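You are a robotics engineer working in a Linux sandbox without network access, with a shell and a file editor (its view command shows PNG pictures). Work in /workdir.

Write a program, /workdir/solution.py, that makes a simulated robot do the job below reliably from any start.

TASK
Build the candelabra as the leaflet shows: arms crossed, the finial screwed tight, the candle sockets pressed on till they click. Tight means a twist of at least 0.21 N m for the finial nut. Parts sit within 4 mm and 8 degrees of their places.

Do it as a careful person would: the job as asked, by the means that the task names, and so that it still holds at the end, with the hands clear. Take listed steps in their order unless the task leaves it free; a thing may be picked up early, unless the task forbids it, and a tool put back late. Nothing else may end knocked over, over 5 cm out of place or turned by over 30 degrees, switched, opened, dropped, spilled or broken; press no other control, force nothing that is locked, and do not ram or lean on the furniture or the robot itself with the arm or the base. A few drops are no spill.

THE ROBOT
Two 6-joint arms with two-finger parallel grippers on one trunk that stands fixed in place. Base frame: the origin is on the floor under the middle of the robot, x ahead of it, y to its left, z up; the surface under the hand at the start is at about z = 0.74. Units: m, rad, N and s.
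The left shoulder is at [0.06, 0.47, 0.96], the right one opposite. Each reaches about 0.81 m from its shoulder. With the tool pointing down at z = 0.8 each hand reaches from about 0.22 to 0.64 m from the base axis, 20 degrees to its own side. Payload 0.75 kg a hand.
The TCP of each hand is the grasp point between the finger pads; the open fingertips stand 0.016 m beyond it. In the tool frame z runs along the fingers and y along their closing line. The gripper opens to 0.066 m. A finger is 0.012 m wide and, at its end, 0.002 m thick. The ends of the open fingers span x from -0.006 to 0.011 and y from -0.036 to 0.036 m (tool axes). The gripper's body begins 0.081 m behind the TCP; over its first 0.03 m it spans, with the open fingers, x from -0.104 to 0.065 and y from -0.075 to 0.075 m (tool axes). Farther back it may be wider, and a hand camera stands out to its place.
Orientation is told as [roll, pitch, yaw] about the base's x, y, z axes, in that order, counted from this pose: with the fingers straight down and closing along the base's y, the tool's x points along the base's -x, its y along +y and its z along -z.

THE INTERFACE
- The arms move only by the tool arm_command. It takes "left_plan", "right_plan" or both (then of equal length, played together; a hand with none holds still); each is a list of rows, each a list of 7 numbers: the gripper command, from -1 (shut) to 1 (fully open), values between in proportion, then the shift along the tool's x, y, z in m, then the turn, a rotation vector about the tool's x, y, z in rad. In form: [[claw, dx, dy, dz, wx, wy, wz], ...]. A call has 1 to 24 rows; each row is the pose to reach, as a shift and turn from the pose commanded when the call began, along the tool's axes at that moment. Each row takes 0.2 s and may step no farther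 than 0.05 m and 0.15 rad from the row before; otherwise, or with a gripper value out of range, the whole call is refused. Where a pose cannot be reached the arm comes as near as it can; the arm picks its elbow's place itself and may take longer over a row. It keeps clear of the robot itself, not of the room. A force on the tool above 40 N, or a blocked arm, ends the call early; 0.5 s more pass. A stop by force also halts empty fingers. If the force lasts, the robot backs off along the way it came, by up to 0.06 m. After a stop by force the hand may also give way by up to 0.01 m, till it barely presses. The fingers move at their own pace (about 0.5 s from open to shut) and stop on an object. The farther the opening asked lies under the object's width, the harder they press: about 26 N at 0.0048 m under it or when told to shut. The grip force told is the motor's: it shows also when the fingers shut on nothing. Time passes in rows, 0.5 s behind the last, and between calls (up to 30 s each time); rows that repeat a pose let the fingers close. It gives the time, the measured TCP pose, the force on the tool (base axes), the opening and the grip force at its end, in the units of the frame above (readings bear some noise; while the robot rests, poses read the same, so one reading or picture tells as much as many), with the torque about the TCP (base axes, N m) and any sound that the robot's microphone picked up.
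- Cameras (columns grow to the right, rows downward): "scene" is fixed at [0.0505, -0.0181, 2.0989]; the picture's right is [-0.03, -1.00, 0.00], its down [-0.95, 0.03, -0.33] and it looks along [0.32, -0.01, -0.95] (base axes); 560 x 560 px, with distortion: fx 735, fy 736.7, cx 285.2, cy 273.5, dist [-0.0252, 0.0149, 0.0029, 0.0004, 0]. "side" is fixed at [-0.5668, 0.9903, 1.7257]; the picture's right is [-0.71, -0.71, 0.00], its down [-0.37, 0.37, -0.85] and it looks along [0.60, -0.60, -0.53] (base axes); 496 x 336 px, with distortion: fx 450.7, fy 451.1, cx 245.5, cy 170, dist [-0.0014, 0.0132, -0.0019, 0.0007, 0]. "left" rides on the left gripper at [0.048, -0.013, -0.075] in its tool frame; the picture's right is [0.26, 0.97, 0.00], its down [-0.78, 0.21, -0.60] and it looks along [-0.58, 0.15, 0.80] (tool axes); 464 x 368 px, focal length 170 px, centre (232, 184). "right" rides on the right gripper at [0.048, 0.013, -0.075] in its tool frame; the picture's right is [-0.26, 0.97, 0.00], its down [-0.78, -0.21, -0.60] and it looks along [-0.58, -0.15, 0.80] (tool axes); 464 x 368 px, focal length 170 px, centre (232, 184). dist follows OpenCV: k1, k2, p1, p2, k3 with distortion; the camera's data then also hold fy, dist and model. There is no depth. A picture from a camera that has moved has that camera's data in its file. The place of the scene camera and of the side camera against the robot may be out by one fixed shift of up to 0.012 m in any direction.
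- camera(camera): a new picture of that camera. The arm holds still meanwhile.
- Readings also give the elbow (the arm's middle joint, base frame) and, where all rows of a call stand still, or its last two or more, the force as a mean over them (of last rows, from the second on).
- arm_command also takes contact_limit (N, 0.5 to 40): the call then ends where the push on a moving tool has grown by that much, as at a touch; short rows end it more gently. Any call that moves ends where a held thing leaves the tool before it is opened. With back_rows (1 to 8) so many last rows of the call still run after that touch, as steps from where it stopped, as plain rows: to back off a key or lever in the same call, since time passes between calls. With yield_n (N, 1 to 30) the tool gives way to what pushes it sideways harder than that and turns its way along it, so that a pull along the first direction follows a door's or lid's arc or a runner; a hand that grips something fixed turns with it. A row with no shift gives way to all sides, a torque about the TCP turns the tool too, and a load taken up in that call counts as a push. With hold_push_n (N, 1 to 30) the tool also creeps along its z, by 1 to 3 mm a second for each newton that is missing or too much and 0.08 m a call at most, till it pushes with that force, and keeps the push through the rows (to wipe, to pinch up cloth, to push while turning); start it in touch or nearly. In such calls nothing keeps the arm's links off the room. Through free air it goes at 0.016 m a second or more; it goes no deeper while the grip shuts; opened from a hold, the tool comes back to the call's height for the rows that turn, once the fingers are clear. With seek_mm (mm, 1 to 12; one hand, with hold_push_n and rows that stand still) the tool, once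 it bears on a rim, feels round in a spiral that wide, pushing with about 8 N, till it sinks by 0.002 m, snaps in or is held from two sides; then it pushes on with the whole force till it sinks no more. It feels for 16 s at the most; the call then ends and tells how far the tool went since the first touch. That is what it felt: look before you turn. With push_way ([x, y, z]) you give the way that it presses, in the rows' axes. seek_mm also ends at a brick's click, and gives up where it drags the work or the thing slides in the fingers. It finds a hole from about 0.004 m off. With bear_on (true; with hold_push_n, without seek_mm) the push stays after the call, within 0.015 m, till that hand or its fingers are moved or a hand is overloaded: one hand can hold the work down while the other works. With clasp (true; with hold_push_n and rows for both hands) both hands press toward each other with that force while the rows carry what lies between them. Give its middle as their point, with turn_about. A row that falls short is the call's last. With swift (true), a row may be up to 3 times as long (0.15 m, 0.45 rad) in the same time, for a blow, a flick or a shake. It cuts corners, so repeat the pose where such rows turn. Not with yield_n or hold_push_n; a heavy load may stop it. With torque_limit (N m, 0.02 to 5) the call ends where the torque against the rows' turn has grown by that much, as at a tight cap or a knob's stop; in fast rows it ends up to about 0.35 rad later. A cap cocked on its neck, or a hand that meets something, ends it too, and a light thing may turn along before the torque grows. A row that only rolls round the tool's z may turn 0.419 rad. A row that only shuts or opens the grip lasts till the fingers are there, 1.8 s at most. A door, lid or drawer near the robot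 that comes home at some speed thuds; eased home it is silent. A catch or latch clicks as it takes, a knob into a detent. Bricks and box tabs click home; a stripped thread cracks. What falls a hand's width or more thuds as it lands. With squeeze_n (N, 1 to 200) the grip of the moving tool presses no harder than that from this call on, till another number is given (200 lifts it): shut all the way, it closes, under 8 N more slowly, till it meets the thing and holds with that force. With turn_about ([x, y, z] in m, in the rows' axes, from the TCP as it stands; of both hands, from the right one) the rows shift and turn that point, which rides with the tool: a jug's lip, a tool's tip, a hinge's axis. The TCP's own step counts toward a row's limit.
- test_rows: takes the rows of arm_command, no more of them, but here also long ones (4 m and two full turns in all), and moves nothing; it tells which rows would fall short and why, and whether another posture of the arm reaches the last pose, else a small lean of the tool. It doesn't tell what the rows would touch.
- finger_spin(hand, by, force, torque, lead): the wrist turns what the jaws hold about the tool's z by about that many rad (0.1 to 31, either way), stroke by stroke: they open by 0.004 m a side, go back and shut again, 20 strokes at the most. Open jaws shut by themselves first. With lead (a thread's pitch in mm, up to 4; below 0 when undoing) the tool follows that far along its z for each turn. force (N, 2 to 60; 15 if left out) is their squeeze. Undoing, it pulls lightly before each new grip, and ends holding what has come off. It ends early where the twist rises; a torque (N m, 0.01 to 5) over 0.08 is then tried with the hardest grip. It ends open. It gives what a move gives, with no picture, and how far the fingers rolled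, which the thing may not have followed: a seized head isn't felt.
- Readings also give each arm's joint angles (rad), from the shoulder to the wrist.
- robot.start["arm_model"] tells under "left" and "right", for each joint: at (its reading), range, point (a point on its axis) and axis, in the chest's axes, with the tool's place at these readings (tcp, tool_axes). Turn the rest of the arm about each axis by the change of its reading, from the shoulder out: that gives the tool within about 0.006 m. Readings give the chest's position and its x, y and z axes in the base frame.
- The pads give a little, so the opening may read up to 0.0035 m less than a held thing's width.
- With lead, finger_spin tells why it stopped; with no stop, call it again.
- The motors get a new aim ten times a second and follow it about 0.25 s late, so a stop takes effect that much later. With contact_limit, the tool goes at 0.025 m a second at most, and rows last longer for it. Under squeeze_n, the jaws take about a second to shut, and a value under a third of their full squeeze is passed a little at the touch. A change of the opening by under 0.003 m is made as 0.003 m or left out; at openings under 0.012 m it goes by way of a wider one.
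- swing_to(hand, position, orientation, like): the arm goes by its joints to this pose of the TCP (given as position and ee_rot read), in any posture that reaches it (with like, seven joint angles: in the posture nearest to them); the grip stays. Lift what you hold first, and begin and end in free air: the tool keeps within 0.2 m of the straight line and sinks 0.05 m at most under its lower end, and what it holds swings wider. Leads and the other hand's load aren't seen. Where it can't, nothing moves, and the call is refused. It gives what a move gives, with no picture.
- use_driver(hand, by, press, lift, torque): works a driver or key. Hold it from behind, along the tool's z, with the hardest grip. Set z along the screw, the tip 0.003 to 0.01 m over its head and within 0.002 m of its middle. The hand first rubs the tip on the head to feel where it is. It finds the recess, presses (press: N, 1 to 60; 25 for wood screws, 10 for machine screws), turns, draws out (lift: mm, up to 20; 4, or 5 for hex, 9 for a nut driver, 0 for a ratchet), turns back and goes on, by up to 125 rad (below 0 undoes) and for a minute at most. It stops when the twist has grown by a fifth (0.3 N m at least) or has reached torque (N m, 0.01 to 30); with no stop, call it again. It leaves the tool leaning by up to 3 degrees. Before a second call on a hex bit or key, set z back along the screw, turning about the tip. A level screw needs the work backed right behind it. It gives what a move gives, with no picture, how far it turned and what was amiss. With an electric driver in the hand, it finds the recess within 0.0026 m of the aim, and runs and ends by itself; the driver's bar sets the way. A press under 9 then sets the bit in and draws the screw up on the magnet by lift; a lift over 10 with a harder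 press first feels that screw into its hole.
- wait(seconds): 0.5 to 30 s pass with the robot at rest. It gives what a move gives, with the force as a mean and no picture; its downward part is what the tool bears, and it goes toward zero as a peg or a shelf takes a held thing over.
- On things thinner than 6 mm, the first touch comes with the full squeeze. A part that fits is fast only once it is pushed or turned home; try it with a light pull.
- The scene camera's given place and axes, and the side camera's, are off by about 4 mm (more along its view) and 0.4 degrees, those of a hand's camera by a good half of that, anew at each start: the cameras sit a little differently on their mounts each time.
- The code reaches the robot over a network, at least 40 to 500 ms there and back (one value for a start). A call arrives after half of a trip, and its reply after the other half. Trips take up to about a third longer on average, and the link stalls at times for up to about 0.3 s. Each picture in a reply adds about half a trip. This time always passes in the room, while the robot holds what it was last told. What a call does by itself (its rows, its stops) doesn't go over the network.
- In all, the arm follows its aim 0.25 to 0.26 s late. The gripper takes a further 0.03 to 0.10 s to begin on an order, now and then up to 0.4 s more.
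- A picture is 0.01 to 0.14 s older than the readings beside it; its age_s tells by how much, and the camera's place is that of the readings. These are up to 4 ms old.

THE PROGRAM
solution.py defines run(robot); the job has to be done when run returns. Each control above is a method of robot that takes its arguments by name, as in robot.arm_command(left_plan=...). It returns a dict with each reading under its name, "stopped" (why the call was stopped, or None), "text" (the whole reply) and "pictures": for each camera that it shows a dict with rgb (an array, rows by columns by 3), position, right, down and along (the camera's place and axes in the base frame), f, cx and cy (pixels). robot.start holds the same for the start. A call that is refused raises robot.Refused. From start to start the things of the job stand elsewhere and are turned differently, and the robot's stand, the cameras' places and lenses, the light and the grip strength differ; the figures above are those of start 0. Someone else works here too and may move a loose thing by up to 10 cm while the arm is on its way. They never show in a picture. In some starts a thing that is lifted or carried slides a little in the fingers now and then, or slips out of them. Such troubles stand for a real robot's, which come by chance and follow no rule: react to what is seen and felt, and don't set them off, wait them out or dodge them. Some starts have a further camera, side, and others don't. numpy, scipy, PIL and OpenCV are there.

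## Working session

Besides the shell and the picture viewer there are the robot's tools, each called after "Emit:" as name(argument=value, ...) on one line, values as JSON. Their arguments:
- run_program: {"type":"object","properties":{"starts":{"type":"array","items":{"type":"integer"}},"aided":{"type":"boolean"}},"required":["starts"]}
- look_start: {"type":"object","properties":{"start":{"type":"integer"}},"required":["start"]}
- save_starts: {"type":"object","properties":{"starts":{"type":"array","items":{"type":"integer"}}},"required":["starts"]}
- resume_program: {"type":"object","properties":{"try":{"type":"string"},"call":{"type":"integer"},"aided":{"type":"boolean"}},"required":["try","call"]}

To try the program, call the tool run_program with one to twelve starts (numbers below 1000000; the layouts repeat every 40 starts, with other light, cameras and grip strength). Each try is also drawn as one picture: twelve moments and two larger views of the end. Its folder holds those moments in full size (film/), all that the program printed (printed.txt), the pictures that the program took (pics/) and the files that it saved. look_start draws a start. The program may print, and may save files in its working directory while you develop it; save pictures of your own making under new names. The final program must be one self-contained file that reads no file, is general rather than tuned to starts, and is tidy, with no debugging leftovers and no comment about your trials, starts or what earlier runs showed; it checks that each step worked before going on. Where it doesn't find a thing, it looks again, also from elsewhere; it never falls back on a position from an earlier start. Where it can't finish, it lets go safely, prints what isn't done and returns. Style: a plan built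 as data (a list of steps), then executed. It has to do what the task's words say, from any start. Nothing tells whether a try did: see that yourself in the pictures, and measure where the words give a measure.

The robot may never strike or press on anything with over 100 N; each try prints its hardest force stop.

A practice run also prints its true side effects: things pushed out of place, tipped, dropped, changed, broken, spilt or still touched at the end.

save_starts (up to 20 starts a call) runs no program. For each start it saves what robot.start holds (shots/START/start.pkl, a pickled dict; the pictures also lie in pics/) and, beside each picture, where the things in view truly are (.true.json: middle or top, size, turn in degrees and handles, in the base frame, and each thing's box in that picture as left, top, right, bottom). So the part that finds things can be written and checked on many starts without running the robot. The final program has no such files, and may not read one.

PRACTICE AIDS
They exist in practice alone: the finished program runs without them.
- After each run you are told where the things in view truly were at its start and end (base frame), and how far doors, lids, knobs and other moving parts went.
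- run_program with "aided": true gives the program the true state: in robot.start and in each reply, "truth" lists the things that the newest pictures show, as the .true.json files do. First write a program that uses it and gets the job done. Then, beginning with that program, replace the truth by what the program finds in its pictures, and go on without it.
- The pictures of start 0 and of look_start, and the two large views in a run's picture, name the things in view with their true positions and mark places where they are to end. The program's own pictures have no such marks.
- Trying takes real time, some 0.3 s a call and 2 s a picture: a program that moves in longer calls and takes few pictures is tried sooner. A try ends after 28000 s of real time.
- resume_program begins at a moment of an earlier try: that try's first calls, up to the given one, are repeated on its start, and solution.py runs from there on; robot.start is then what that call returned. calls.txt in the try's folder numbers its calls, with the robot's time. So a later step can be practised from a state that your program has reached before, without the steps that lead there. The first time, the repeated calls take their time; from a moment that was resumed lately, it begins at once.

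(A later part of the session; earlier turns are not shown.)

```bash
cd /workdir; cat src/c_arm.py
```

```text
# ---------------------------------------------------------------- the arms

UPPER_ARM, FOREARM, HAND, BEND = 0.30585, 0.3, 0.19975, 0.196
LOWEST = np.array([-2.6, -1.7, 0.5, -2.9, 0.27, -2.98])
HIGHEST = np.array([2.6, 1.205, 2.95, 2.9, 2.13, 2.98])
WIDEST = 0.066
SHOULDER_JOINT, ROLL_JOINT = np.eye(6)[1], np.eye(6)[5]
SWING, DYING = np.array([0.008, 0, 0.016, 0.012, 0.012, 0.008]), (1, -0.75, 0.58, -0.42, 0.3, -0.15, 0)

# Sections of a finger (z, x from, x to, thickness) and the boxes of the gripper's body (x, y, z ranges).
FINGER = np.array([(-0.078, -0.028, 0.028, 0.027), (-0.05, -0.028, 0.028, 0.027), (-0.01, -0.0135, 0.016, 0.012),
                   (0.016, -0.004, 0.008, 0.002)])
BODY = [((-0.025, 0.025), (-0.077, 0.077), (-0.102, -0.078)), ((0.025, 0.065), (-0.028, 0.028), (-0.095, -0.073)),
        ((-0.12, -0.04), (-0.026, 0.026), (-0.14, -0.093)), ((-0.04, 0.04), (-0.04, 0.04), (-0.22, -0.102))]


def finger_points(width, side, heights):
    points = []
    for z in heights:
        front, back, thickness = (np.interp(z, FINGER[:, 0], FINGER[:, k]) for k in (1, 2, 3))
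        points += [(x, side * (width / 2 + y), z) for x in np.linspace(front, back, 4) for y in (0, thickness)]
    return np.array(points)


@functools.cache
def hand_points(width):
    """Points on the surface of the gripper, in its own axes."""
    points = [finger_points(width, side, (0.016, 0.008, 0, -0.01, -0.022, -0.036, -0.05, -0.064)) for side in (-1, 1)]
    for box in BODY:
        grid = np.array(list(itertools.product(*(np.linspace(a, b, int((b - a) / 0.022) + 2) for a, b in box))))
        points.append(grid[np.isclose(grid[:, :, None], box).any(axis=(1, 2))])
    return np.vstack(points)


class Arm:
    """One arm. `q` holds its joint angles as read, `aim` those last commanded, `p` and `R` its true tool pose."""
    SPREAD = np.array([0.02, 0.01, 0.01] + [0.05] * 3 + [0.003] * 3 + [0.004] * 3)

    def __init__(self, robot, name):
        self.robot, self.name = robot, name
        self.side = 1 if name == 'left' else -1
        self.shoulder = np.array([0.06, 0.47 * self.side, 0.96])
        self.error = np.zeros(12)  # of the six joints, then of the camera's place and axes
        self.lag = np.array([[-3, 4, 1, -4, -3, -3], [3, 29, 20, 4, 3, 3]]) / 1000  # while rising, while falling
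        self.opening, self.held = WIDEST, None
        self.read(robot.start)
        self.aim = self.q - self.lag.mean(axis=0)
        lens = View(robot.start['pictures'][name])
        self.mount = self.R.T @ (lens.c - self.p), self.R.T @ lens.R
        self.rest = self.inverse(np.array([0.04, 0.73 * self.side, 1.05]), attitude(1.6 * self.side))

    def chain(self, q):
        """Elbow, tool place and tool axes at these joint angles."""
        elbow = self.shoulder + UPPER_ARM * (rz(q[0]) @ ry(q[1] + BEND))[:, 2]
        forearm = rz(q[0]) @ ry(q[1] + q[2])
        R = forearm @ rz(q[3]) @ ry(q[4]) @ rz(q[5])
        return elbow, elbow + FOREARM * forearm[:, 2] + HAND * R[:, 2], R

    def inverse(self, p, R):
        wrist = p - HAND * R[:, 2] - self.shoulder
        cosine = (wrist @ wrist - UPPER_ARM ** 2 - FOREARM ** 2) / (2 * UPPER_ARM * FOREARM)
        fold = np.arccos(np.clip(cosine, -1, 1))
        pitch = np.arctan2(np.hypot(*wrist[:2]), wrist[2]) - np.arctan2(FOREARM * np.sin(fold),
                                                                        UPPER_ARM + FOREARM * np.cos(fold))
        M = (rz(bearing(wrist)) @ ry(pitch + fold)).T @ R
        return np.array([bearing(wrist), pitch - BEND, fold + BEND, bearing(M[:, 2]),
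                         np.arccos(np.clip(M[2, 2], -1, 1)), np.arctan2(M[2, 1], -M[2, 0])])

    def pose(self, q):
        return self.chain(q + self.error[:6])[1:]

    def joints(self, p, R, slack=0.0):
        """The joint angles for a tool pose, or None if it is out of reach."""
        q = self.inverse(p, R) - self.error[:6]
        return q if np.all(q > LOWEST - slack) and np.all(q < HIGHEST + slack) else None

    def camera(self, q):
        p, R = self.pose(q)
        return p + R @ (self.mount[0] + self.error[6:9]), R @ turn(self.error[9:]) @ self.mount[1]

    def read(self, reply):
        self.reply, self.width = reply, reply[self.name + '_gripper_width']
        axes = Rotation.from_euler('xyz', reply[self.name + '_ee_rot']).as_matrix() @ DOWNWARD
        self.q = self.inverse(np.array(reply[self.name + '_position']), axes)
        self.p, self.R = self.pose(self.q)

    def heard(self, *sounds):
        return any(sound in line for line in self.reply['text'].splitlines() if 'heard' in line for sound in sounds)

    def look(self):
        view = View(self.robot.camera(camera=self.name)['pictures'][self.name])
        view.eye, view.q = self, self.q
        view.c, view.R = self.camera(self.q)
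        view.hide_fingers([self.p + finger_points(self.width, side, (0.016, -0.06)) @ self.R.T for side in (-1, 1)])
        return view

    def rows_between(self, a, b):
        if np.allclose(a[:5], b[:5]):
            return int(abs(b[5] - a[5]) / 0.4) + 1
        poses = [self.chain(q) for q in np.linspace(a, b, 7)]
        return int(6 * max(max(np.linalg.norm(end - p) / 0.046, np.linalg.norm(turn_of(R.T @ axes)) / 0.14)
                           for (_, p, R), (_, end, axes) in zip(poses, poses[1:]))) + 1

    def send(self, aims, **options):
        """Command these joint angles one after the other."""
        steps = []
        for a, b in zip([self.aim, *aims], aims):
            count = self.rows_between(a, b)
            steps += [a + (b - a) * (k + 1) / count for k in range(count)]
        claw = float(np.clip(2 * self.opening / WIDEST - 1, -1, 1))
        for first in range(0, len(steps), 24):
            _, p0, R0 = self.chain(self.aim)
            rows = [[claw, *(R0.T @ (p - p0)).round(7).tolist(), *turn_of(R0.T @ R).round(7).tolist()]
                    for _, p, R in map(self.chain, steps[first:first + 24])]
            self.read(self.robot.arm_command(**{self.name + '_plan': rows}, **options))
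            self.aim = steps[first + len(rows) - 1]
            if self.reply['stopped']:
                self.aim = self.q - self.lag.mean(axis=0)
                if 'torque_limit' in options:
                    return
                raise Failed(f'the {self.name} arm stopped: {self.reply["stopped"]}')

    def follow(self, path):
        """Pass through these joint angles; each command leads by the lag that friction gives the joint."""
        aims, lag = [], self.q - self.aim
        for before, q in zip([self.q, *path], path):
            lag = np.where(q - before > 3e-4, self.lag[0], np.where(q - before < -3e-4, self.lag[1], lag))
            aims.append(q - lag)
        self.send(aims)

    def straight(self, p, R, step=0.03):
        """The joint angles along the straight line to a tool pose; it ends with a short step."""
        shift, twist = p - self.p, turn_of(self.R.T @ R)
        count = int(max(np.linalg.norm(shift) / step, np.linalg.norm(twist) / (3.5 * step))) + 1
        path = [self.joints(self.p + shift * t, self.R @ turn(twist * t), 0.06)
                for t in np.r_[1:count, count - 0.3, count] / count]
        if any(q is None for q in path) or np.abs(np.diff([self.q, *path], axis=0)).max() > 1:
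            raise Failed(f'the {self.name} arm cannot go straight there')
        return path

    def line(self, p, R=None, step=0.03):
        self.follow(self.straight(p, self.R if R is None else R, step))

    def settle(self, p, R, tolerance=0.001):
        """Take up what friction has left of the way to a tool pose."""
        goal = self.straight(p, R)[-1]
        for _ in range(3):
            if np.linalg.norm(self.p - p) < tolerance:
                break
            left, lag = goal - self.q, self.q - self.aim
            lag = np.where(left > 0, np.minimum(self.lag[0], lag), np.maximum(self.lag[1], lag))
            self.send([np.where(abs(left) > np.array([1, 1.5, 2, 3, 3, 6]) / 1000, goal - lag, self.aim)])

    def holding(self, q=None):
        """The part in the hand, where it is at these joint angles."""
        p, R = self.pose(self.q if q is None else q)
        return self.held.moved(p + R @ self.held.p, R @ self.held.R)

    def hold(self, part):
        self.held = part.moved(self.R.T @ (part.p - self.p), self.R.T @ part.R)

    def lowered(self, q, offset, z):
        """These joint angles with the shoulder turned so that the tool's point `offset` is at the height z."""
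        for _ in range(3):
            p, R = self.pose(q)
            point = p + R @ offset
            q = q + SHOULDER_JOINT * (point[2] - z) / ((point - self.shoulder) @ level(q[0]))
        return q

    def poise(self, p, R, offset, height, tolerance):
        """Come to rest `height` above a tool pose, so that the shoulder alone will bring the tool's point `offset`
        down on its place. Dying swings leave each joint in the middle of its friction; the wrist does the rest."""
        goal, target = self.joints(p, R, 0.1), p + R @ offset
        if goal is None:
            raise Failed(f'the {self.name} arm does not reach the place')
        self.follow([self.lowered(goal, offset, target[2] + height + 0.004)])
        middle = self.lag.mean(axis=0)
        aim = self.lowered(goal, offset, target[2] + height) - np.r_[0, self.lag[0, 1], middle[2:]]
        self.send([aim + SWING * size for size in DYING])

        def landing(q):
            place, axes = self.pose(self.lowered(q, offset, target[2]))
            return (place + axes @ offset)[:2]

        for tries in range(8):
            miss = target[:2] - landing(self.q)
            if np.linalg.norm(miss) < tolerance * (1 + 0.1 * tries):
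                break
            slope = np.array([landing(self.q + 0.001 * joint) - landing(self.q) for joint in np.eye(6)[3:5]]).T / 0.001
            middle[3:5] += (self.q - self.aim - middle)[3:5] / (tries + 2)
            aim[3:5] = self.q[3:5] + np.linalg.solve(slope.T @ slope + 0.0004 * np.eye(2), slope.T @ miss) - middle[3:5]
            self.send([aim + SWING * [0, 0, 0, 1, 1, 0] * size for size in DYING])

    def sink(self, offset, z):
        """Lower the tool's point `offset` to the height z by the shoulder alone; gives the height it came to."""
        left = self.lowered(self.q, offset, z)[1] - self.lag[0, 1] - self.aim[1]
        count = int(abs(left) / 0.006) + 1
        self.send([self.aim + SHOULDER_JOINT * left * (k + 1) / count for k in range(count)])
        return (self.p + self.R @ offset)[2]

    def grip(self, opening, squeeze=200):
        self.opening = opening
        self.send([self.aim], squeeze_n=squeeze)

    def reset(self, q):
        """Go to these joint angles by the robot's own means, so that the commanded pose is known exactly."""
        _, p, R = self.chain(q)
        angles = Rotation.from_matrix(R @ DOWNWARD).as_euler('xyz')
        like = np.insert(q * [-self.side, 1, 1, -self.side, 1, -self.side], 2, 0)
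        self.read(self.robot.swing_to(hand=self.name, position=p.tolist(), orientation=angles.tolist(),
                                      like=like.tolist()))
        self.aim = q


class Overhead:
    """The scene camera."""
    SPREAD = np.array([0.01] * 3 + [0.008] * 3)

    def __init__(self, robot):
        self.robot, self.error = robot, np.zeros(6)
        self.given = View(robot.start['pictures']['scene'])

    def camera(self, _):
        return self.given.c + self.error[:3], turn(self.error[3:]) @ self.given.R

    def look(self):
        view = View(self.robot.camera(camera='scene')['pictures']['scene'])
        view.eye, view.q = self, None
        view.c, view.R = self.camera(None)
        return view


# ---------------------------------------------------------------- calibration

def in_sight(part, view):
    """Whether the view shows the part near enough, from above and clear of the fingers."""
    ray = part.at(0, 0.015) - view.c
    distance = np.linalg.norm(ray)
    return (distance / view.f < 0.0024 and -ray[2] > 0.55 * distance
            and view.sample(view.free, view.project(part.outline(view)[0])[None]).mean() > 0.8)


def align(view, parts):
    """Turn an uncalibrated view until the parts lie on what it shows."""
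    colours = cv2.GaussianBlur(view.colours() * view.free[..., None], (0, 0), 1.2)
    turns = Rotation.from_rotvec(list(itertools.product(np.arange(-0.14, 0.141, 0.0175), repeat=3))).as_matrix()
    u, v = np.random.default_rng(0).uniform(-0.12, 0.12, (2, 60000))
    merit = 0
    for part in parts:
        if np.linalg.norm(part.p - view.c) < 0.45 and part.upright:
            score = 1
            for tone, height, region in part.shape['zones']:
                inside = np.flatnonzero(region(u, v))[:16]
                local = (part.p + np.c_[u[inside], v[inside], 0 * inside + height] @ part.R.T - view.c) @ view.R @ turns
                pixels = local[..., :2] / np.maximum(local[..., 2:], 0.01) * view.f + view.middle
                score = score * view.sample(colours[..., tone], pixels).mean(axis=1)
            merit = merit + score
    view.R = view.R @ turns[np.argmax(merit)]


def sightings(view, parts, reach):
    """(view, part, height, pixel) for each part that the view shows well: where its middle lies in the picture."""
    found = []
    for part in parts:
        if part.kind != 'rack' and part.upright and in_sight(part, view):
            twin = part.moved(part.p)
            if fit([twin], [view], sliding(twin, reach / 1.8 * np.linalg.norm(part.p - view.c) / view.f)) > 0.5:
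                height = twin.outline(view)[0][:, 2].mean() - twin.p[2]
                found.append((view, part, height, view.project(twin.at(0, height))))
    return found


def calibrate(eyes, views, sights):
    """Adjust the errors of arms and cameras, and the parts' places, until all sightings agree."""
    parts = list({id(part): part for _, part, _, _ in sights}.values())
    places = np.array([part.p for part in parts])
    index = np.array([parts.index(part) for _, part, _, _ in sights])
    rows = np.array([views.index(view) for view, _, _, _ in sights])
    lifted = places[index] + np.outer([height for _, _, height, _ in sights], UP)
    pixels = np.array([(pixel - view.middle) / view.f for view, _, _, pixel in sights])
    focal = np.array([[view.f] for view, _, _, _ in sights])
    cuts = np.cumsum([len(eye.error) for eye in eyes])

    def misfit(x):
        *errors, shifts = np.split(x, cuts)
        for eye, error in zip(eyes, errors):
            eye.error = error * eye.SPREAD
        for view in views:
            view.c, view.R = view.eye.camera(view.q)
        shifts = np.c_[shifts.reshape(-1, 2), np.zeros(len(parts))] * 0.02
        for part, place in zip(parts, places + shifts):
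            part.p = place
        local = np.einsum('ni,nij->nj', lifted + shifts[index] - np.array([view.c for view in views])[rows],
                          np.array([view.R for view in views])[rows])
        return np.r_[((local[:, :2] / local[:, 2:] - pixels) * focal / 0.45).ravel(), x]

    x = np.r_[np.concatenate([eye.error / eye.SPREAD for eye in eyes]), np.zeros(2 * len(parts))]
    for scale in (6.0, 2.0):
        x = least_squares(misfit, x, loss='cauchy', f_scale=scale, max_nfev=15).x
    return np.linalg.norm(misfit(x)[:2 * len(sights)].reshape(-1, 2), axis=1) * 0.45
```

```bash
cd /workdir; cat src/d_bench.py
```

```text
# ---------------------------------------------------------------- the table and the ways over it

KIT = ['rack', 'arm', 'arm', 'purple bead', 'purple bead', 'pink bead', 'finial', 'spacer'] + ['ring', 'socket'] * 4
AREA = (0.12, -0.72), (0.84, 0.62)
HEADINGS = np.radians(np.arange(-180, 180, 10))
LOOK = 0.05  # how far above its goal the hand stops for a picture

# Poses for the left hand (x, y, z, heading, direction and amount of a tilt); the right hand mirrors them.
SURVEY = [(0.36, 0.27, 1.0, -0.6, 0, 0), (0.40, 0.34, 0.97, -2.3, 0, 0), (0.44, 0.2, 0.97, -2.2, -0.6, 0.35),
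          (0.34, 0.30, 0.97, -1.6, 1.2, 0.4), (0.36, 0.02, 0.97, -1.1, 0, 0), (0.27, 0.2, 0.97, -0.5, 2.6, 0.3),
          (0.54, 0.22, 0.97, -0.4, 0, 0), (0.33, 0.12, 0.97, 0.2, 2.4, 0.35), (0.42, 0.15, 0.97, 1.0, 0, 0),
          (0.36, 0.22, 0.97, 0.9, -2.1, 0.4)]

# A planned move: `arm` takes `part`, seen as having the axes `axes`, so that it is `held`, and brings it to `goal`.
Move = collections.namedtuple('Move', 'cost part arm axes held goal', defaults=[None] * 4)


def missing(kinds, parts):
    """The entries of `kinds` for which there is no part."""
    return list((collections.Counter(kinds) - collections.Counter(part.kind for part in parts)).elements())


def likenesses(part):
    """The poses in which the part looks as it does now."""
    if not part.upright:
        turns = (0, np.pi)
    else:
        turns = np.arange(0, 6.2, part.shape['period']) if 'period' in part.shape else HEADINGS
    return [part.moved(part.p, part.R @ rz(angle)) for angle in turns]


def holds(part):
    """The ways to take hold of a part, as (cost, the part in the tool's frame)."""
    _, height, reach = part.shape['grip']
    leans = part.shape.get('leans', (0, 0.15, 0.3, 0.45, 0.6, 0.7, 0.78, 0.85))
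    if not part.upright:
        leans = np.outer((0.73, 0.6, 0.9, 0.4, 1.25, np.pi / 2, 1.9, 2.2, 2.4), (1, -1)).ravel()
    for lean in leans:
        for twist in (-0.5, -0.25, 0, 0.25, 0.5) if part.kind == 'arm' and part.upright else (0,):
            R = attitude(twist, lean)
            p = height * UP - reach * R[:, 2]
            if part.upright:
                p[2] = max(p[2], 0.002 - (finger_points(0, 1, [0.016]) @ R[2]).min())
            else:
                p[0] -= 0.001 * np.sign(R[0, 2])
            yield 0.3 * (part.kind == 'arm' and abs(twist) < 0.4), part.moved(-R.T @ p, R.T)


def tool_pose(part, held):
    """The tool pose that has the held part where `part` is."""
    R = part.R @ held.R.T
    return part.p - R @ held.p, R


def opening_for(part):
    return min(part.shape['grip'][0] + 0.016, WIDEST)


def strain(q):
    """How near the joints are to their ends."""
    return (np.maximum(1 - np.minimum(q - LOWEST, HIGHEST - q) / 0.35, 0) ** 2).sum() + 0.15 * q[3] ** 2


def gaps(points, columns):
    """How far each point is from the nearest of these cylinders, taken as solid down to the table."""
    low, high = points.min(axis=0) - 0.07, points.max(axis=0) + 0.07
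    x, y, radius, _, top = columns.T
    near = (x + radius > low[0]) & (x - radius < high[0]) & (y + radius > low[1]) & (y - radius < high[1])
    x, y, radius, _, top = columns[near & (top > low[2])].T[:, :, None]
    return outside(np.hypot(points[:, 0] - x, points[:, 1] - y) - radius, points[:, 2] - top).min(axis=0, initial=0.07)


def outside(beside, above):
    return np.where(np.minimum(beside, above) > 0, np.hypot(beside, above), np.maximum(beside, above))


class Bench:
    """What is known of the table: the loose parts, the candelabra so far and whatever else is in the way."""

    def __init__(self, robot):
        self.robot, self.overhead = robot, Overhead(robot)
        self.arms = [Arm(robot, 'left'), Arm(robot, 'right')]
        self.loose, self.built = [], []
        self.clutter = [(np.zeros((1, 1)), TABLE + 0.19)]  # (map of the distance to it, its height)
        self.ground = self.mat = None
        self.reserved = np.zeros((0, 5))  # cylinders where nothing may be put down

    @property
    def foot(self):
        return self.built[0]

    def placed(self, kind):
        return [part for part in self.built if part.kind == kind]

    def lying(self, kind):
        return [part for part in self.loose if part.kind == kind]

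    def others(self, *parts):
        return [part for part in self.loose + self.built if part not in parts]

    def columns(self, *parts):
        return cylinders(*self.others(*parts))

    def look_round(self):
        """Pictures of the table from both hands."""
        views = []
        for arm in self.arms:
            for x, y, z, heading, way, tilt in SURVEY:
                R = turn(tilt * level(way * arm.side - np.pi / 2)) @ attitude(heading * arm.side)
                poses = (arm.inverse(np.array([x, y * arm.side, z + rise]), R) for rise in (0, 0.04, 0.08, 0.12))
                q = next((q for q in poses if not self.built or self.clearance(arm, q, WIDEST, self.columns()) > 0.02), None)
                if q is not None:
                    arm.opening = WIDEST
                    self.travel(arm, q, margin=0.02 * bool(self.built))
                    views.append(arm.look())
        return views

    def survey(self):
        """Find the parts from above, then calibrate the arms and their cameras on them."""
        self.park()
        for eye in (*self.arms, self.overhead):
            eye.error = 0 * eye.error
        scene = self.overhead.look()
        parts = detect([scene], ['foot'] + KIT)
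        views = self.look_round()
        for view in views:
            align(view, parts)
        for reach in (6, 3):
            sights = sightings(scene, parts, 2.5) + [s for view in views for s in sightings(view, parts, reach)]
            misses = calibrate([*self.arms, self.overhead], [scene, *views], sights)
        for arm in self.arms:
            arm.read(arm.reply)
            if sum(view.eye is arm and miss < 1 for (view, *_), miss in zip(sights, misses)) < 12:
                raise Failed(f'the {arm.name} camera saw too little to be calibrated')
        self.park()
        scene = self.overhead.look()
        found = detect([scene], ['foot'] + KIT)
        found += detect(views, missing(['foot'] + KIT, found), found)
        if 'foot' in missing(['foot'], found):
            raise Failed('the foot is not to be seen')
        self.built = [part for part in found if part.kind == 'foot']
        self.loose = [part for part in found if part.kind != 'foot']
        self.built.append(Part('rod', self.foot.p))
        self.find_candles(scene)
        self.mat = Map(views, *AREA).layer(0.005)[..., MAT] > 0.5
        self.map_clutter(scene)
        self.search(scene)

    def scan(self):
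        """Look at the whole table afresh: keep the parts that are where they were, and search for the others."""
        self.park()
        scene = self.overhead.look()
        if not self.find_foot([scene]) and not self.find_foot(self.look_round()):
            raise Failed('the foot is not to be seen')
        scene.hide(self.built)
        self.loose = [part for part in self.loose if not self.gone(part, scene)]
        if not self.lying('rack'):
            self.loose += detect([scene], ['rack'], self.others())
        self.find_candles(scene)
        self.map_clutter(scene)
        self.search(scene)

    def gone(self, part, scene):
        """Whether the scene camera sees the part's place without the part."""
        twin, others = part.moved(part.p), self.others(part)
        if len(edges([part], scene, others)[0]) < 0.4 * len(part.outline(scene)[0]):
            return False
        return fit([twin], [scene], sliding(twin, 0.002), others) < 0.45 or apart(twin.p, part.p) > 0.006

    def find_foot(self, views):
        if fit([part.moved(part.p) for part in self.built], views, sliding(self.foot, 0.003)) > 0.45:
            return True
        for foot in detect(views, ['foot']):
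            shift = foot.p - self.foot.p
            for part in self.built:
                part.p = part.p + shift
            return True
        return False

    def find_candles(self, scene):
        for rack, x in itertools.product(self.lying('rack'), CANDLE_HOLES):
            candle = Part('candle', rack.at(x, 0.006))
            if 'candle' in self.missing() and all(apart(candle.p, other.p) > 0.02 for other in self.lying('candle')) \
                    and fit([candle.moved(candle.p)], [scene], sliding(candle, 0.0015), self.built) > 0.55:
                self.loose.append(candle)

    def missing(self):
        return missing(KIT[1:] + ['candle'] * 4, self.others())

    def search(self, scene):
        """Find the parts that are not accounted for, however they lie: a hand goes and looks at each likely place."""
        for look in (lambda: [scene], self.look_round):
            if not self.missing():
                return
            chart = Map(look(), *WITHIN_REACH)
            guesses = [entry for kind in set(self.missing()) for lying in {False, 'fallen' in KINDS[kind]}
                       for entry in candidates(chart, kind, self.others(), 3, lying)]
            for score, guess in sorted(guesses, key=lambda entry: -entry[0])[:8]:
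                if score > 0.1 and guess.kind in self.missing() and \
                        all(apart(guess.middle, other.middle) > 0.02 for other in self.others()):
                    views = self.look_at(guess.middle, cylinders(guess)[:, 4].max())
                    support, part = identify(views, guess, self.others())
                    if support > 0.55:
                        self.loose.append(part)
                        self.map_clutter(scene)

    def look_at(self, point, top):
        """Pictures of a point from three sides, taken with the fingers well above the height `top`."""
        views, columns = [], self.columns()
        for side in np.split(HEADINGS, 3):
            for rise in (0.045, 0.09, 0.14):
                poses = [(np.r_[(point - (0.025 + lean * 0.1) * level(heading))[:2], top + rise], attitude(heading, lean))
                         for heading in side[3:-3] for lean in (0, 0.3, 0.6)]
                arm, index = self.best_hand(poses, WIDEST, columns, 0)
                if index is not None:
                    arm.opening = WIDEST
                    self.travel(arm, arm.joints(*poses[index]))
                    views.append(arm.look())
                    break
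        return views

    def map_clutter(self, scene):
        """What is neither mat nor a part counts as low along its edge and as tall farther in."""
        chart = Map([scene], *AREA)
        above = chart.layer(0.005)
        mat = np.where(above[..., MAT] + above[..., SOLID] > 0.9, above[..., MAT] > 0.5, self.mat)
        for part in self.others():
            mat |= chart.covered(part, 0.012 + 0.4 * (cylinders(part)[:, 4].max() - TABLE) * (part in self.loose))
        self.mat = mat = cv2.morphologyEx(np.uint8(mat), cv2.MORPH_OPEN, np.ones((7, 7))) > 0
        rows, columns = np.flatnonzero(mat.sum(axis=1) > 100), np.flatnonzero(mat.sum(axis=0) > 40)
        table = np.zeros(mat.shape, bool)
        table[rows[0]:, :columns[-1]] = True

        def distance(free):
            return cv2.distanceTransform(np.uint8(free), cv2.DIST_L2, 5) * Map.CELL

        depth = distance(table & ~mat)
        self.clutter = [(distance(depth < 0.005) - 0.005, TABLE + 0.04), (distance(depth < 0.022), TABLE + 0.2)]
        self.ground = np.minimum(distance(table), self.clutter[0][0])

    @staticmethod
    def lookup(field, points):
        cells = np.rint((points[..., :2] - AREA[0]) / Map.CELL).astype(int)
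        cells = np.clip(cells, 0, np.subtract(field.shape, 1))
        return field[cells[..., 0], cells[..., 1]]

    def clearance(self, arm, q, opening, columns, held=None):
        """The least gap between the arm, with what it holds, and everything else."""
        elbow, p, R = arm.chain(q + arm.error[:6])
        hand = hand_points(round(opening, 3))
        points = p + hand @ R.T
        gap = (points[hand[:, 2] < -0.04, 2] - TABLE).min()
        if held is not None:
            points = np.vstack([points, p + (held.p + surface(held.kind) @ held.R.T) @ R.T])
        forearm = np.linspace(p - HAND * R[:, 2], elbow, 8)
        for cloud, radius in ((points, 0), (forearm, 0.04)):
            beam = outside(cloud[:, 0] - 0.185, cloud[:, 2] - 0.835)
            fields = [outside(self.lookup(field, cloud), cloud[:, 2] - top) for field, top in self.clutter]
            gap = min(gap, np.min([beam, gaps(cloud, columns), *fields]) - radius)
        return gap

    def travel(self, arm, goal, margin=0.02):
        """Take the arm to these joint angles, over whatever is in the way. The other arm goes to rest first."""
        if goal is None:
            raise Failed(f'the {arm.name} arm does not reach the place')
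        if goal is not arm.rest:
            self.park(arm)
        columns, routes = self.columns(), []
        opening = max(arm.opening, arm.width)
        ends = [(q, arm.pose(q)[0]) for q in (arm.q, goal)]
        for height in np.arange(min(p[2] for _, p in ends), 1.26, 0.03):
            a, b = (q - SHOULDER_JOINT * min(max(height - p[2], 0) / apart(p, arm.shoulder), 0.9) for q, p in ends)
            gap = min(self.clearance(arm, q, opening, columns, arm.held)
                      for q in np.linspace(a, b, 2 * arm.rows_between(a, b) + 4))
            routes.append((gap, a, b))
            if gap >= margin:
                break
        gap, a, b = max(routes, key=lambda route: route[0])
        if gap < min(margin, 0.004):
            raise Failed(f'there is no free way for the {arm.name} arm')
        corners = [q for q, before in zip((a, b, goal), (arm.q, a, b)) if abs(q - before).max() > 0.001] or [goal]
        last = [arm.q, *corners][-2]
        arm.follow(corners[:-1] + [goal + (last - goal) * 0.3 / arm.rows_between(last, goal), goal])

    def park(self, *busy):
        for arm in self.arms:
            if arm not in busy and arm.aim is not arm.rest:
                self.travel(arm, arm.rest)
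                arm.reset(arm.rest)

    def best_pose(self, arm, poses, opening, columns, rise, spent=0.0, limit=np.inf):
        """Of these tool poses, the one with the most room and the least strain and lean, as (cost, index)."""
        rated, best = [], (limit, None)
        for index, (p, R) in enumerate(poses):
            q = arm.joints(p, R)
            above = None if q is None else arm.joints(p + rise * UP, R)
            if above is not None:
                rated.append((spent + max(strain(q), strain(above)) + 1.5 * (1 + R[2, 2]), index, q))
        for cost, index, q in sorted(rated, key=lambda entry: entry[0]):
            if cost >= best[0]:
                break
            gap = self.clearance(arm, q, opening, columns)
            if gap > 0.003 and cost + 3 * (1 - min(gap / 0.02, 1)) ** 2 < best[0]:
                best = cost + 3 * (1 - min(gap / 0.02, 1)) ** 2, index
        return best

    def best_hand(self, poses, opening, columns, rise):
        """The arm that takes one of these tool poses best, and the index of that pose."""
        (_, index), arm = min(((self.best_pose(arm, poses, opening, columns, rise), arm) for arm in self.arms),
                              key=lambda option: option[0][0])
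        return arm, index

    def plan(self, part, goals, rise, columns):
        """The best Move that takes the part to one of the poses `goals` from `rise` above it; with no goals, the best
        way to pick it up. Where there is none, the cost is infinite."""
        opening, best, likes = opening_for(part), Move(np.inf, part), likenesses(part)
        for arm, (cost, held) in itertools.product(self.arms, holds(part)):
            picks = [tool_pose(like, held) for like in likes]
            cost, pick = self.best_pose(arm, picks, opening, columns, LOOK, cost, best.cost)
            if pick is None or not self.fits_round(part, picks[pick], opening):
                continue
            if not goals:
                best = Move(cost, part, arm, likes[pick].R, held)
                continue
            puts = [tool_pose(goal, held) for goal in goals]
            cost, goal = self.best_pose(arm, puts, opening - 0.006, columns, rise, cost, best.cost)
            if goal is not None:
                best = Move(cost, part, arm, likes[pick].R, held, goals[goal])
        return best

    @staticmethod
    def fits_round(part, pose, opening):
        """Whether the open hand at this pose keeps clear of the part that it is to take."""
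        return gaps(pose[0] + hand_points(round(opening, 3)) @ pose[1].T, cylinders(part)).min() > 0.002

    def spots(self, part, axes, near, columns, count):
        """Free places on the mat for the part with one of these axes, the roomiest and best in reach first."""
        grid = np.array(list(itertools.product(np.arange(0.24, 0.66, 0.015), np.arange(-0.5, 0.55, 0.015), [TABLE])))
        rated = []
        for R in axes:
            model = resting(part.kind, np.zeros(3), R)
            room = np.full(len(grid), 0.035)
            for x, y, radius, _, _ in cylinders(model)[::1 + len(model.shape['body']) // 5]:
                points = grid + [x, y, 0]
                room = np.minimum(room, np.minimum(self.lookup(self.ground, points), gaps(points, columns)) - radius)
            reach = np.hypot(*(grid - near.shoulder).T[:2])
            costs = -60 * room + 20 * np.maximum(abs(reach - 0.42) - 0.08, 0) + np.hypot(*(grid - part.p).T[:2])
            rated += [(cost, resting(part.kind, point, R)) for cost, point in zip(costs[room > 0.012], grid[room > 0.012])]
        chosen = []
        for _, spot in sorted(rated, key=lambda entry: entry[0]):
            if all(apart(spot.p, other.p) > 0.04 or np.any(spot.R != other.R) for other in chosen):
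                chosen.append(spot)
                if len(chosen) == count:
                    break
        return chosen


@functools.cache
def surface(kind):
    """Points on the bottom and top edges of a part's body."""
    return np.vstack([solid((radius, 0), (radius, height), sides=6, x=x) for x, radius, height in KINDS[kind]['body']])
```

```bash
cd /workdir; cat src/e_hands.py src/g_run.py dev/wrap.py dev/drop.py
```

```text
# ---------------------------------------------------------------- taking, carrying and setting down

LYING = [rz(angle) @ ry(-np.pi / 2) for angle in HEADINGS[::3]]


def standing(kind):
    """The axes with which a part of this kind may be stood on the table."""
    return [rz(angle) for angle in HEADINGS[:18:2]] if kind == 'arm' else [np.eye(3)]


def lying_like(part):
    return standing(part.kind) if part.upright else LYING


def confirm(bench, view, part):
    """Find a loose part in a hand's picture near the place where it is thought to be, and lying as it is thought to."""
    others = bench.others(part)
    support = fit([part], [view], sliding(part, 0.005), others)
    if support < 0.75:
        rival, seen = identify([view], part, others)
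        if support < 0.45 or rival > support + 0.1 and abs(seen.R[:, 2] - part.R[:, 2]).max() > 0.3:
            bench.loose.remove(part)
            raise Failed(f'the {part.kind} is not where it was')


def gauge(arm, view):
    """Measure how the part lies in the fingers; where it does not show as expected, it may have slid."""
    x, y, z = arm.R.T
    rated = []
    for scale in (1, 3):
        part = arm.holding()
        pads = part.at(0, part.shape['grip'][1]) - part.p
        freedom = [np.r_[0.003 * scale * x, 0, 0, 0], np.r_[0.0007 * y, 0, 0, 0], np.r_[0.0015 * scale * z, 0, 0, 0],
                   turning(y, 0.03 * scale ** 1.5, pads)] + [turning(UP, 0.02)] * (part.kind == 'arm')
        rated.append((fit([part], [view], freedom) - 0.04 * (scale - 1), part))
        if rated[0][0] > 0.7:
            break
    support, part = max(rated, key=lambda entry: entry[0])
    if support < 0.35:
        raise Failed(f'the {part.kind} does not lie in the fingers as it should')
    arm.hold(part)


def descend(arm, p, R):
    arm.line(p + 0.012 * UP, R)
    arm.settle(p + 0.012 * UP, R, 0.0015)
    arm.line(p, R, 0.006)
    arm.settle(p, R, 0.0012)


def close_on(arm, part):
    arm.grip(0)
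    if not -0.005 < arm.width - part.shape['grip'][0] < 0.004:
        raise Failed(f'the fingers did not close on the {part.kind}')


def pick_up(bench, move):
    arm, part = move.arm, move.part
    arm.opening, part.R = opening_for(part), move.axes
    p, R = tool_pose(part, move.held)
    bench.travel(arm, arm.joints(p + LOOK * UP, R))
    confirm(bench, arm.look(), part)
    p, R = tool_pose(part, move.held)
    descend(arm, p, R)
    close_on(arm, part)
    pads = part.at(0, part.shape['grip'][1])
    arm.hold(part.moved(part.p + arm.R[:, 1] * ((arm.p - pads) @ arm.R[:, 1])))
    bench.loose.remove(part)
    arm.line(arm.p + LOOK * UP, R, 0.015)
    gauge(arm, arm.look())


def let_go(arm, rise):
    """Open the fingers a little and draw them off upward; gives the part as it was left."""
    part, arm.held = arm.holding(), None
    arm.grip(min(arm.width + 0.011, WIDEST))
    arm.line(arm.p + rise * UP, step=0.02)
    return part


def put_down(bench, arm, goal):
    p, R = tool_pose(goal, arm.held)
    bench.travel(arm, arm.joints(p + LOOK * UP, R, 0.1))
    with contextlib.suppress(Failed):
        gauge(arm, arm.look())
    p, R = tool_pose(goal, arm.held)
    descend(arm, p, R)
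    left = let_go(arm, LOOK)
    part = goal.moved(np.r_[left.p[:2], goal.p[2]])
    bench.loose.append(part)
    confirm(bench, arm.look(), part)


def put_back(bench, arm):
    """Put the held part down on the nearest free place."""
    part, columns = arm.holding(), bench.columns()
    spots = bench.spots(part, lying_like(part), arm, np.vstack([columns, bench.reserved]), 12)
    goals = [like for spot in spots for like in likenesses(spot)]
    _, best = bench.best_pose(arm, [tool_pose(goal, arm.held) for goal in goals], arm.width + 0.011, columns, LOOK)
    if best is None:
        raise Failed(f'there is no place to put the {part.kind} down')
    put_down(bench, arm, goals[best])


def best_spot(bench, part, axes, onward, reserved=()):
    """The best Move to a free place, counting what `onward` says it will cost to go on from there."""
    columns = bench.columns(part)
    best = Move(np.inf, part)
    spots = [bench.spots(part, axes, arm, np.vstack([columns, bench.reserved, *reserved]), 8) for arm in bench.arms]
    if apart(part.p, bench.arms[0].shoulder) > apart(part.p, bench.arms[1].shoulder):
        spots.reverse()
    for spot in filter(None, itertools.chain(*itertools.zip_longest(*spots))):
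        if best.cost < 1 + 2 * (not part.upright):
            break
        move = bench.plan(part, likenesses(spot), LOOK, columns)
        if move.cost < best.cost:
            best = min(best, move._replace(cost=move.cost + onward(spot)), key=lambda option: option.cost)
    return best


def carry(bench, move):
    if move.arm is None:
        raise Failed(f'there is no way to move the {move.part.kind}')
    pick_up(bench, move)
    put_down(bench, move.arm, move.goal)


def set_aside(bench, part, reserved=()):
    """The best Move that takes a part to a free place where it can be had later."""
    columns = np.vstack([bench.columns(part, *bench.built), bench.reserved[:1]])
    return best_spot(bench, part, lying_like(part), lambda spot: bench.plan(spot, [], 0, columns).cost, reserved)


def make_room(bench, part):
    """The Move that takes away a neighbour which keeps the hands from this part."""
    near = sorted((other for other in bench.loose if other is not part and other.kind != 'rack'),
                  key=lambda other: np.min([apart(column, part.middle) - column[2] - column[4] / 2
                                            for column in cylinders(other)]))
    for count, neighbour in enumerate(near[:3], 1):
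        if bench.plan(part, [], 0, bench.columns(part, *near[:count])).cost < bench.plan(part, [], 0, bench.columns(part)).cost:
            return set_aside(bench, neighbour, cylinders(part) + [0, 0, 0.07, 0, 0])
    return Move(np.inf, part)


def take(bench, kind, goals, rise):
    """Get a part of this kind into the hand that can bring it to one of the goals, as (arm, goal). On the way a part
    may have to be stood up, brought nearer or freed of a neighbour."""
    for _ in range(5):
        if not bench.lying(kind):
            raise Failed(f'no {kind} is to be seen')
        direct = min((bench.plan(part, goals, rise, bench.columns(part)) for part in bench.lying(kind) if part.upright),
                     key=lambda move: move.cost, default=Move(np.inf, bench.lying(kind)[0]))
        part, columns, detour = direct.part, bench.columns(direct.part), direct
        if direct.cost > (8 if kind == 'candle' else 4):
            detour = best_spot(bench, part, standing(kind), lambda spot: bench.plan(spot, goals, rise, columns).cost)
        if direct.arm and direct.cost <= detour.cost:
            pick_up(bench, direct)
            return direct.arm, direct.goal
        if detour.cost > 8 and not part.upright:
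            def rising(spot):
                return bench.plan(spot, likenesses(resting(kind, spot.middle, np.eye(3))), LOOK, columns).cost + 2
            detour = min(detour, best_spot(bench, part, LYING, rising), key=lambda move: move.cost)
        carry(bench, detour if detour.arm else make_room(bench, part))
    raise Failed(f'the {kind} cannot be brought to its place')


PLAN = [
    ('find the parts', Bench.survey),
    ('bring the foot within reach of both hands', slide_foot),
    ('thread the first purple bead', thread, 'purple bead'),
    ('thread the spacer', thread, 'spacer'),
    ('thread the pink bead', thread, 'pink bead'),
    ('thread the first arm', thread_arm),
    ('thread the second purple bead', thread, 'purple bead'),
    ('thread the second arm across the first', thread_arm),
    ('start the finial on its thread', start_finial),
    ('screw the finial tight', screw_finial),
    *[(f'put on drip ring {n}', crown, 'ring') for n in (1, 2, 3, 4)],
    *[step for n in (1, 2, 3, 4) for step in ((f'put on socket {n}', crown, 'socket'),
                                              (f'press socket {n} until it clicks', press_socket))],
    *[(f'put in candle {n}', crown, 'candle') for n in (1, 2, 3, 4)],
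    ('take the hands away', Bench.park),
]


def withdraw(bench, arm):
    """Draw a hand back from whatever it was doing, and put down what it still holds."""
    arm.read(bench.robot.wait(seconds=0.5))
    if arm.held and arm.width < arm.held.shape['grip'][0] - 0.008:
        arm.held = None
    if not arm.held:
        arm.grip(min(arm.width + 0.011, WIDEST))
    top = max([TABLE + 0.03] + [top for x, y, _, _, top in bench.columns() if apart((x, y), arm.p) < 0.1])
    with contextlib.suppress(Failed):
        arm.line(arm.p + np.clip(top + 0.045 - arm.p[2], 0.01, 0.15) * UP, step=0.015)
    arm.reset(arm.aim)
    if arm.held:
        put_back(bench, arm)


def recover(bench):
    for arm in bench.arms:
        if arm.aim is not arm.rest:
            withdraw(bench, arm)
    if bench.built:
        bench.scan()


def attempt(bench, text, action, *arguments):
    """Do one step; after a mishap, look at the table afresh and try again. Tells whether it was done."""
    for tries in range(6):
        try:
            if tries:
                recover(bench)
            action(bench, *arguments)
            return True
        except (Failed, bench.robot.Refused) as trouble:
            print(f'Could not {text}: {trouble}.')
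    return False


def run(robot):
    bench, left = Bench(robot), list(PLAN)
    while left and attempt(bench, *left[0]):
        left.pop(0)
    if left:
        with contextlib.suppress(Failed, robot.Refused):
            recover(bench)
    print('Not done: ' + '; '.join(step[0] for step in left) + '.' if left else 'The candelabra is built.')


# ======== development wrapper
import pickle, os, sys, time, traceback, base64, zlib
np.set_printoptions(precision=4, suppress=True, linewidth=200)
VERBOSE = False
D = dict(views=[], fits=[], calls=[], states={}, notes=[])
NAME = {'foot': 'candelabra foot', 'arm': 'candelabra arm', 'ring': 'drip ring', 'spacer': 'gem spacer', 'finial': 'finial nut',
        'purple bead': 'faceted bead', 'pink bead': 'faceted bead', 'candle': 'taper candle'}
class Spy:
    def __init__(s, robot, n): s.r = robot; s.start = robot.start; s.Refused = robot.Refused; s.n = n; s.t = 0; s.truth = None; s.rgb = None
    def __getattr__(s, name):
        f = getattr(s.r, name)
        def g(**kw):
            s.n += 1
            r = f(**kw); s.t = r.get('time', s.t); s.truth = r.get('truth', s.truth)
            if name == 'camera': s.pic = r['pictures'][kw['camera']]; s.rgb = s.pic['rgb']
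            else:
                extra = [l[:260] for l in r['text'].split('\n') if not l.startswith(('left_', 'right_', 'chest', 'time')) and 'joints allow' not in l and l.strip()]
                if r.get('stopped') or 'heard' in r['text'] or 'short' in r['text']: say('  !', name, extra)
            return r
        return g
LINES = []
def say(*a): LINES.append(' '.join(map(str, ['[%d %.0fs]' % (ROBOT.n, ROBOT.t), *a])))
def snap(parts): return [(p.kind, p.p.copy(), p.R.copy()) for p in parts]
def wrap_look(cls):
    old = cls.look
    def look(self):
        v = old(self); v.id = len(D['views'])
        D['views'].append(dict(rgb=ROBOT.rgb, given=getattr(self, 'given', None) and (self.given.c, self.given.R), pic={k: x for k, x in ROBOT.pic.items() if k != 'rgb'}, c=v.c, R=v.R, q=v.q, f=v.f, h=getattr(self, 'name', 'scene'), width=getattr(self, 'width', 0), truth=ROBOT.truth,
                               n=ROBOT.n, by=sys._getframe(1).f_code.co_name, error=self.error.copy()))
        return v
    cls.look = look
wrap_look(Arm); wrap_look(Overhead)
_fit = fit
def fit(parts, views, freedom, others=()):
    by = sys._getframe(1).f_code.co_name; before = snap(parts)
    s = _fit(parts, views, freedom, others)
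    if by not in ('detect', 'sightings', 'identify'):
        D['fits'].append(dict(view=views[0].id, by=by, before=before, after=snap(parts), support=s, others=snap(others)))
        if by == 'gone' and s > .62: pass
        elif VERBOSE or s < .45 or by != 'locate' or parts[0].kind != 'foot': say('   fit', len(D['fits']) - 1, by, parts[0].kind, 'sup %.2f' % s, 'd', ((parts[0].p - before[0][1]) * 1e3).round(1), np.degrees(turn_of(parts[0].R @ before[0][2].T)).round(1))
    return s
_send = Arm.send
def send(self, aims, **kw):
    try: _send(self, aims, **kw)
    finally: D['calls'].append(dict(n=ROBOT.n, h=self.name, by=sys._getframe(1).f_code.co_name, aim=self.aim.copy(), q=self.q.copy(), F=self.reply[self.name + '_ft_force'], M=self.reply[self.name + '_wrist_torque'], w=self.width, gf=self.reply[self.name + '_gripper_force']))
Arm.send = send
_sink = Arm.sink
def sink(self, offset, z):
    a = self.p + self.R @ offset; r = _sink(self, offset, z)
    say('   sink from', a, 'to', self.p + self.R @ offset, 'want %.4f' % z, 'F', self.reply[self.name + '_ft_force']); return r
Arm.sink = sink
_identify = identify
def identify(views, guess, others):
    s, p = _identify(views, guess, others)
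    if views:
        D['fits'].append(dict(view=views[0].id, views=[v.id for v in views], by='identify', before=snap([guess]), after=snap([p]), support=s, others=snap(others)))
    say('   fit', len(D['fits']) - 1, 'identify', p.kind, len(views), 'views sup %.2f' % s, p.middle, 'tilt %.0f' % np.degrees(np.arccos(p.R[2, 2])), 'yaw %.0f' % np.degrees(bearing(p.R[:, 2]))); return s, p
_scan = Bench.search
def scan(self, *a):
    _scan(self, *a); say('  scan', [(p.kind[:4], *(p.p[:2] * 1e3).round().astype(int).tolist(), round(float(getattr(p, 'score', 0)), 2)) + (() if p.upright else ('lying',)) for p in self.built[:1] + self.loose])
Bench.search = scan
_pick = pick_up
def pick_up(bench, move):
    say('  pick', move.part.kind, move.part.p[:2], move.arm.name, 'cost %.2f lean %.2f' % (move.cost, np.arccos(-tool_pose(move.part.moved(move.part.p, move.axes), move.held)[1][2, 2])), '->', move.goal and move.goal.p)
    _pick(bench, move); a = move.arm
    say('  held', (a.held.p * 1e3).round(1), 'w', a.width, 'gf', a.reply[a.name + '_gripper_force'])
def state(bench):
    return dict(n=ROBOT.n, arms=[(a.error, a.mount, a.aim, a.aim is a.rest, a.opening, a.held and snap([a.held])[0], a.lag) for a in bench.arms], overhead=(bench.overhead.error, bench.overhead.given.c, bench.overhead.given.R),
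                loose=snap(bench.loose), built=snap(bench.built), rest={k: v for k, v in bench.__dict__.items() if k in ('station', 'reserved', 'done')},
                mat=None if bench.mat is None else np.packbits(bench.mat))
def restore(robot, S):
    class R0: pass
    r0 = R0(); r0.start = dict(robot.start)
    if 'left_position' not in r0.start: r0.start.update(robot.wait(seconds=0.5))
    r0.start['pictures'] = {k: robot.camera(camera=k)['pictures'][k] for k in ('left', 'right', 'scene')}
    bench = Bench(r0); bench.robot = bench.overhead.robot = robot
    for a, (e, m, aim, rest, o, h, lag) in zip(bench.arms, S['arms']):
        a.robot = robot; a.error, a.mount, a.aim, a.opening, a.held = e, m, a.rest if rest else aim, o, h and Part(*h); a.read(a.reply)
    bench.overhead.error = S['overhead'][0]
    bench.loose = [Part(*p) for p in S['loose']]; bench.built = [Part(*p) for p in S['built']]; bench.__dict__.update(S['rest'])
    ch = Map([], *AREA); sh = len(ch.x), len(ch.y)
    bench.mat = np.unpackbits(S['mat'])[:sh[0] * sh[1]].reshape(sh) > 0
    bench.clutter = [(np.ones((1, 1)), 0)]; bench.ground = None
    return bench
_run = run
def run(robot):
    global ROBOT, Bench
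    S = pickle.loads(zlib.decompress(base64.b64decode(RESUME))) if RESUME else None
    ROBOT = Spy(robot, S['n'] if S else 0); t0 = time.time()
    for k, (text, action, *args) in enumerate(PLAN):
        def step(bench, *a, action=action, text=text, k=k):
            if k not in D['states']: D['states'][k] = state(bench); D['states'][k]['maps'] = [(np.float16(f), t) for f, t in bench.clutter], None if bench.ground is None else np.float16(bench.ground)
            say('== step', k, text, 'real %.0f' % (time.time() - t0))
            return action(bench, *a)
        PLAN[k] = (text, step, *args)
    if STOP: del PLAN[STOP:]
    if S:
        del PLAN[:FIRST]
        b = restore(ROBOT, S); b.clutter = [(np.float32(f), t) for f, t in S['maps'][0]]; b.ground = np.float32(S['maps'][1])
        Bench = lambda robot: b
    global print
    print = say
    try: _run(ROBOT)
    except Failed: pass
    except Exception: say('FAILED ' + traceback.format_exc()[-900:])
    finally:
        del print
        open('printed_full.txt', 'w').write('\n'.join(LINES))
        print('\n'.join([l[:900 if 'File' in l else 150] for l in LINES if 'FAILED' in l or 'Could not' in l or 'is built' in l or ('!' in l and 'snap' not in l and 'torque grew' not in l) or 'N m' in l][-14:] + [l for l in LINES if '== step' in l][-1:]))
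        print('end real %.0f' % (time.time() - t0)); pickle.dump(D, open('log.pkl', 'wb'))
DROPS = {'purple bead': [0.9, -0.5], 'spacer': [0.5], 'pink bead': [1.2], 'arm': [0.3], 'finial': [0.3], 'ring': [0.6], 'socket': [0.5, -0.8], 'candle': [0.2, -0.3]}
_offer = offer
def offer(bench, arm, *a):
    todo = DROPS.get(arm.held.kind)
    if todo:
        tilt = todo.pop(0); part = arm.holding()
        spot = bench.spots(part, standing(part.kind), arm, np.vstack([bench.columns(), bench.reserved + [0, 0, .05, 0, 0]]), 1)[0]
        poses = [(spot.p + (0.10 + 0.06 * (part.kind == 'candle')) * UP, attitude(h, np.clip(np.arccos(-arm.R[2, 2]) + tilt, -.5, 1.1))) for h in HEADINGS]
        _, i = bench.best_pose(arm, poses, 0.06, bench.columns(), 0)
        bench.travel(arm, arm.joints(*poses[i])); say('  DROP', part.kind, arm.p)
        arm.grip(min(arm.width + .012, WIDEST)); arm.grip(0); raise Failed('dropped')
    return _offer(bench, arm, *a)
```

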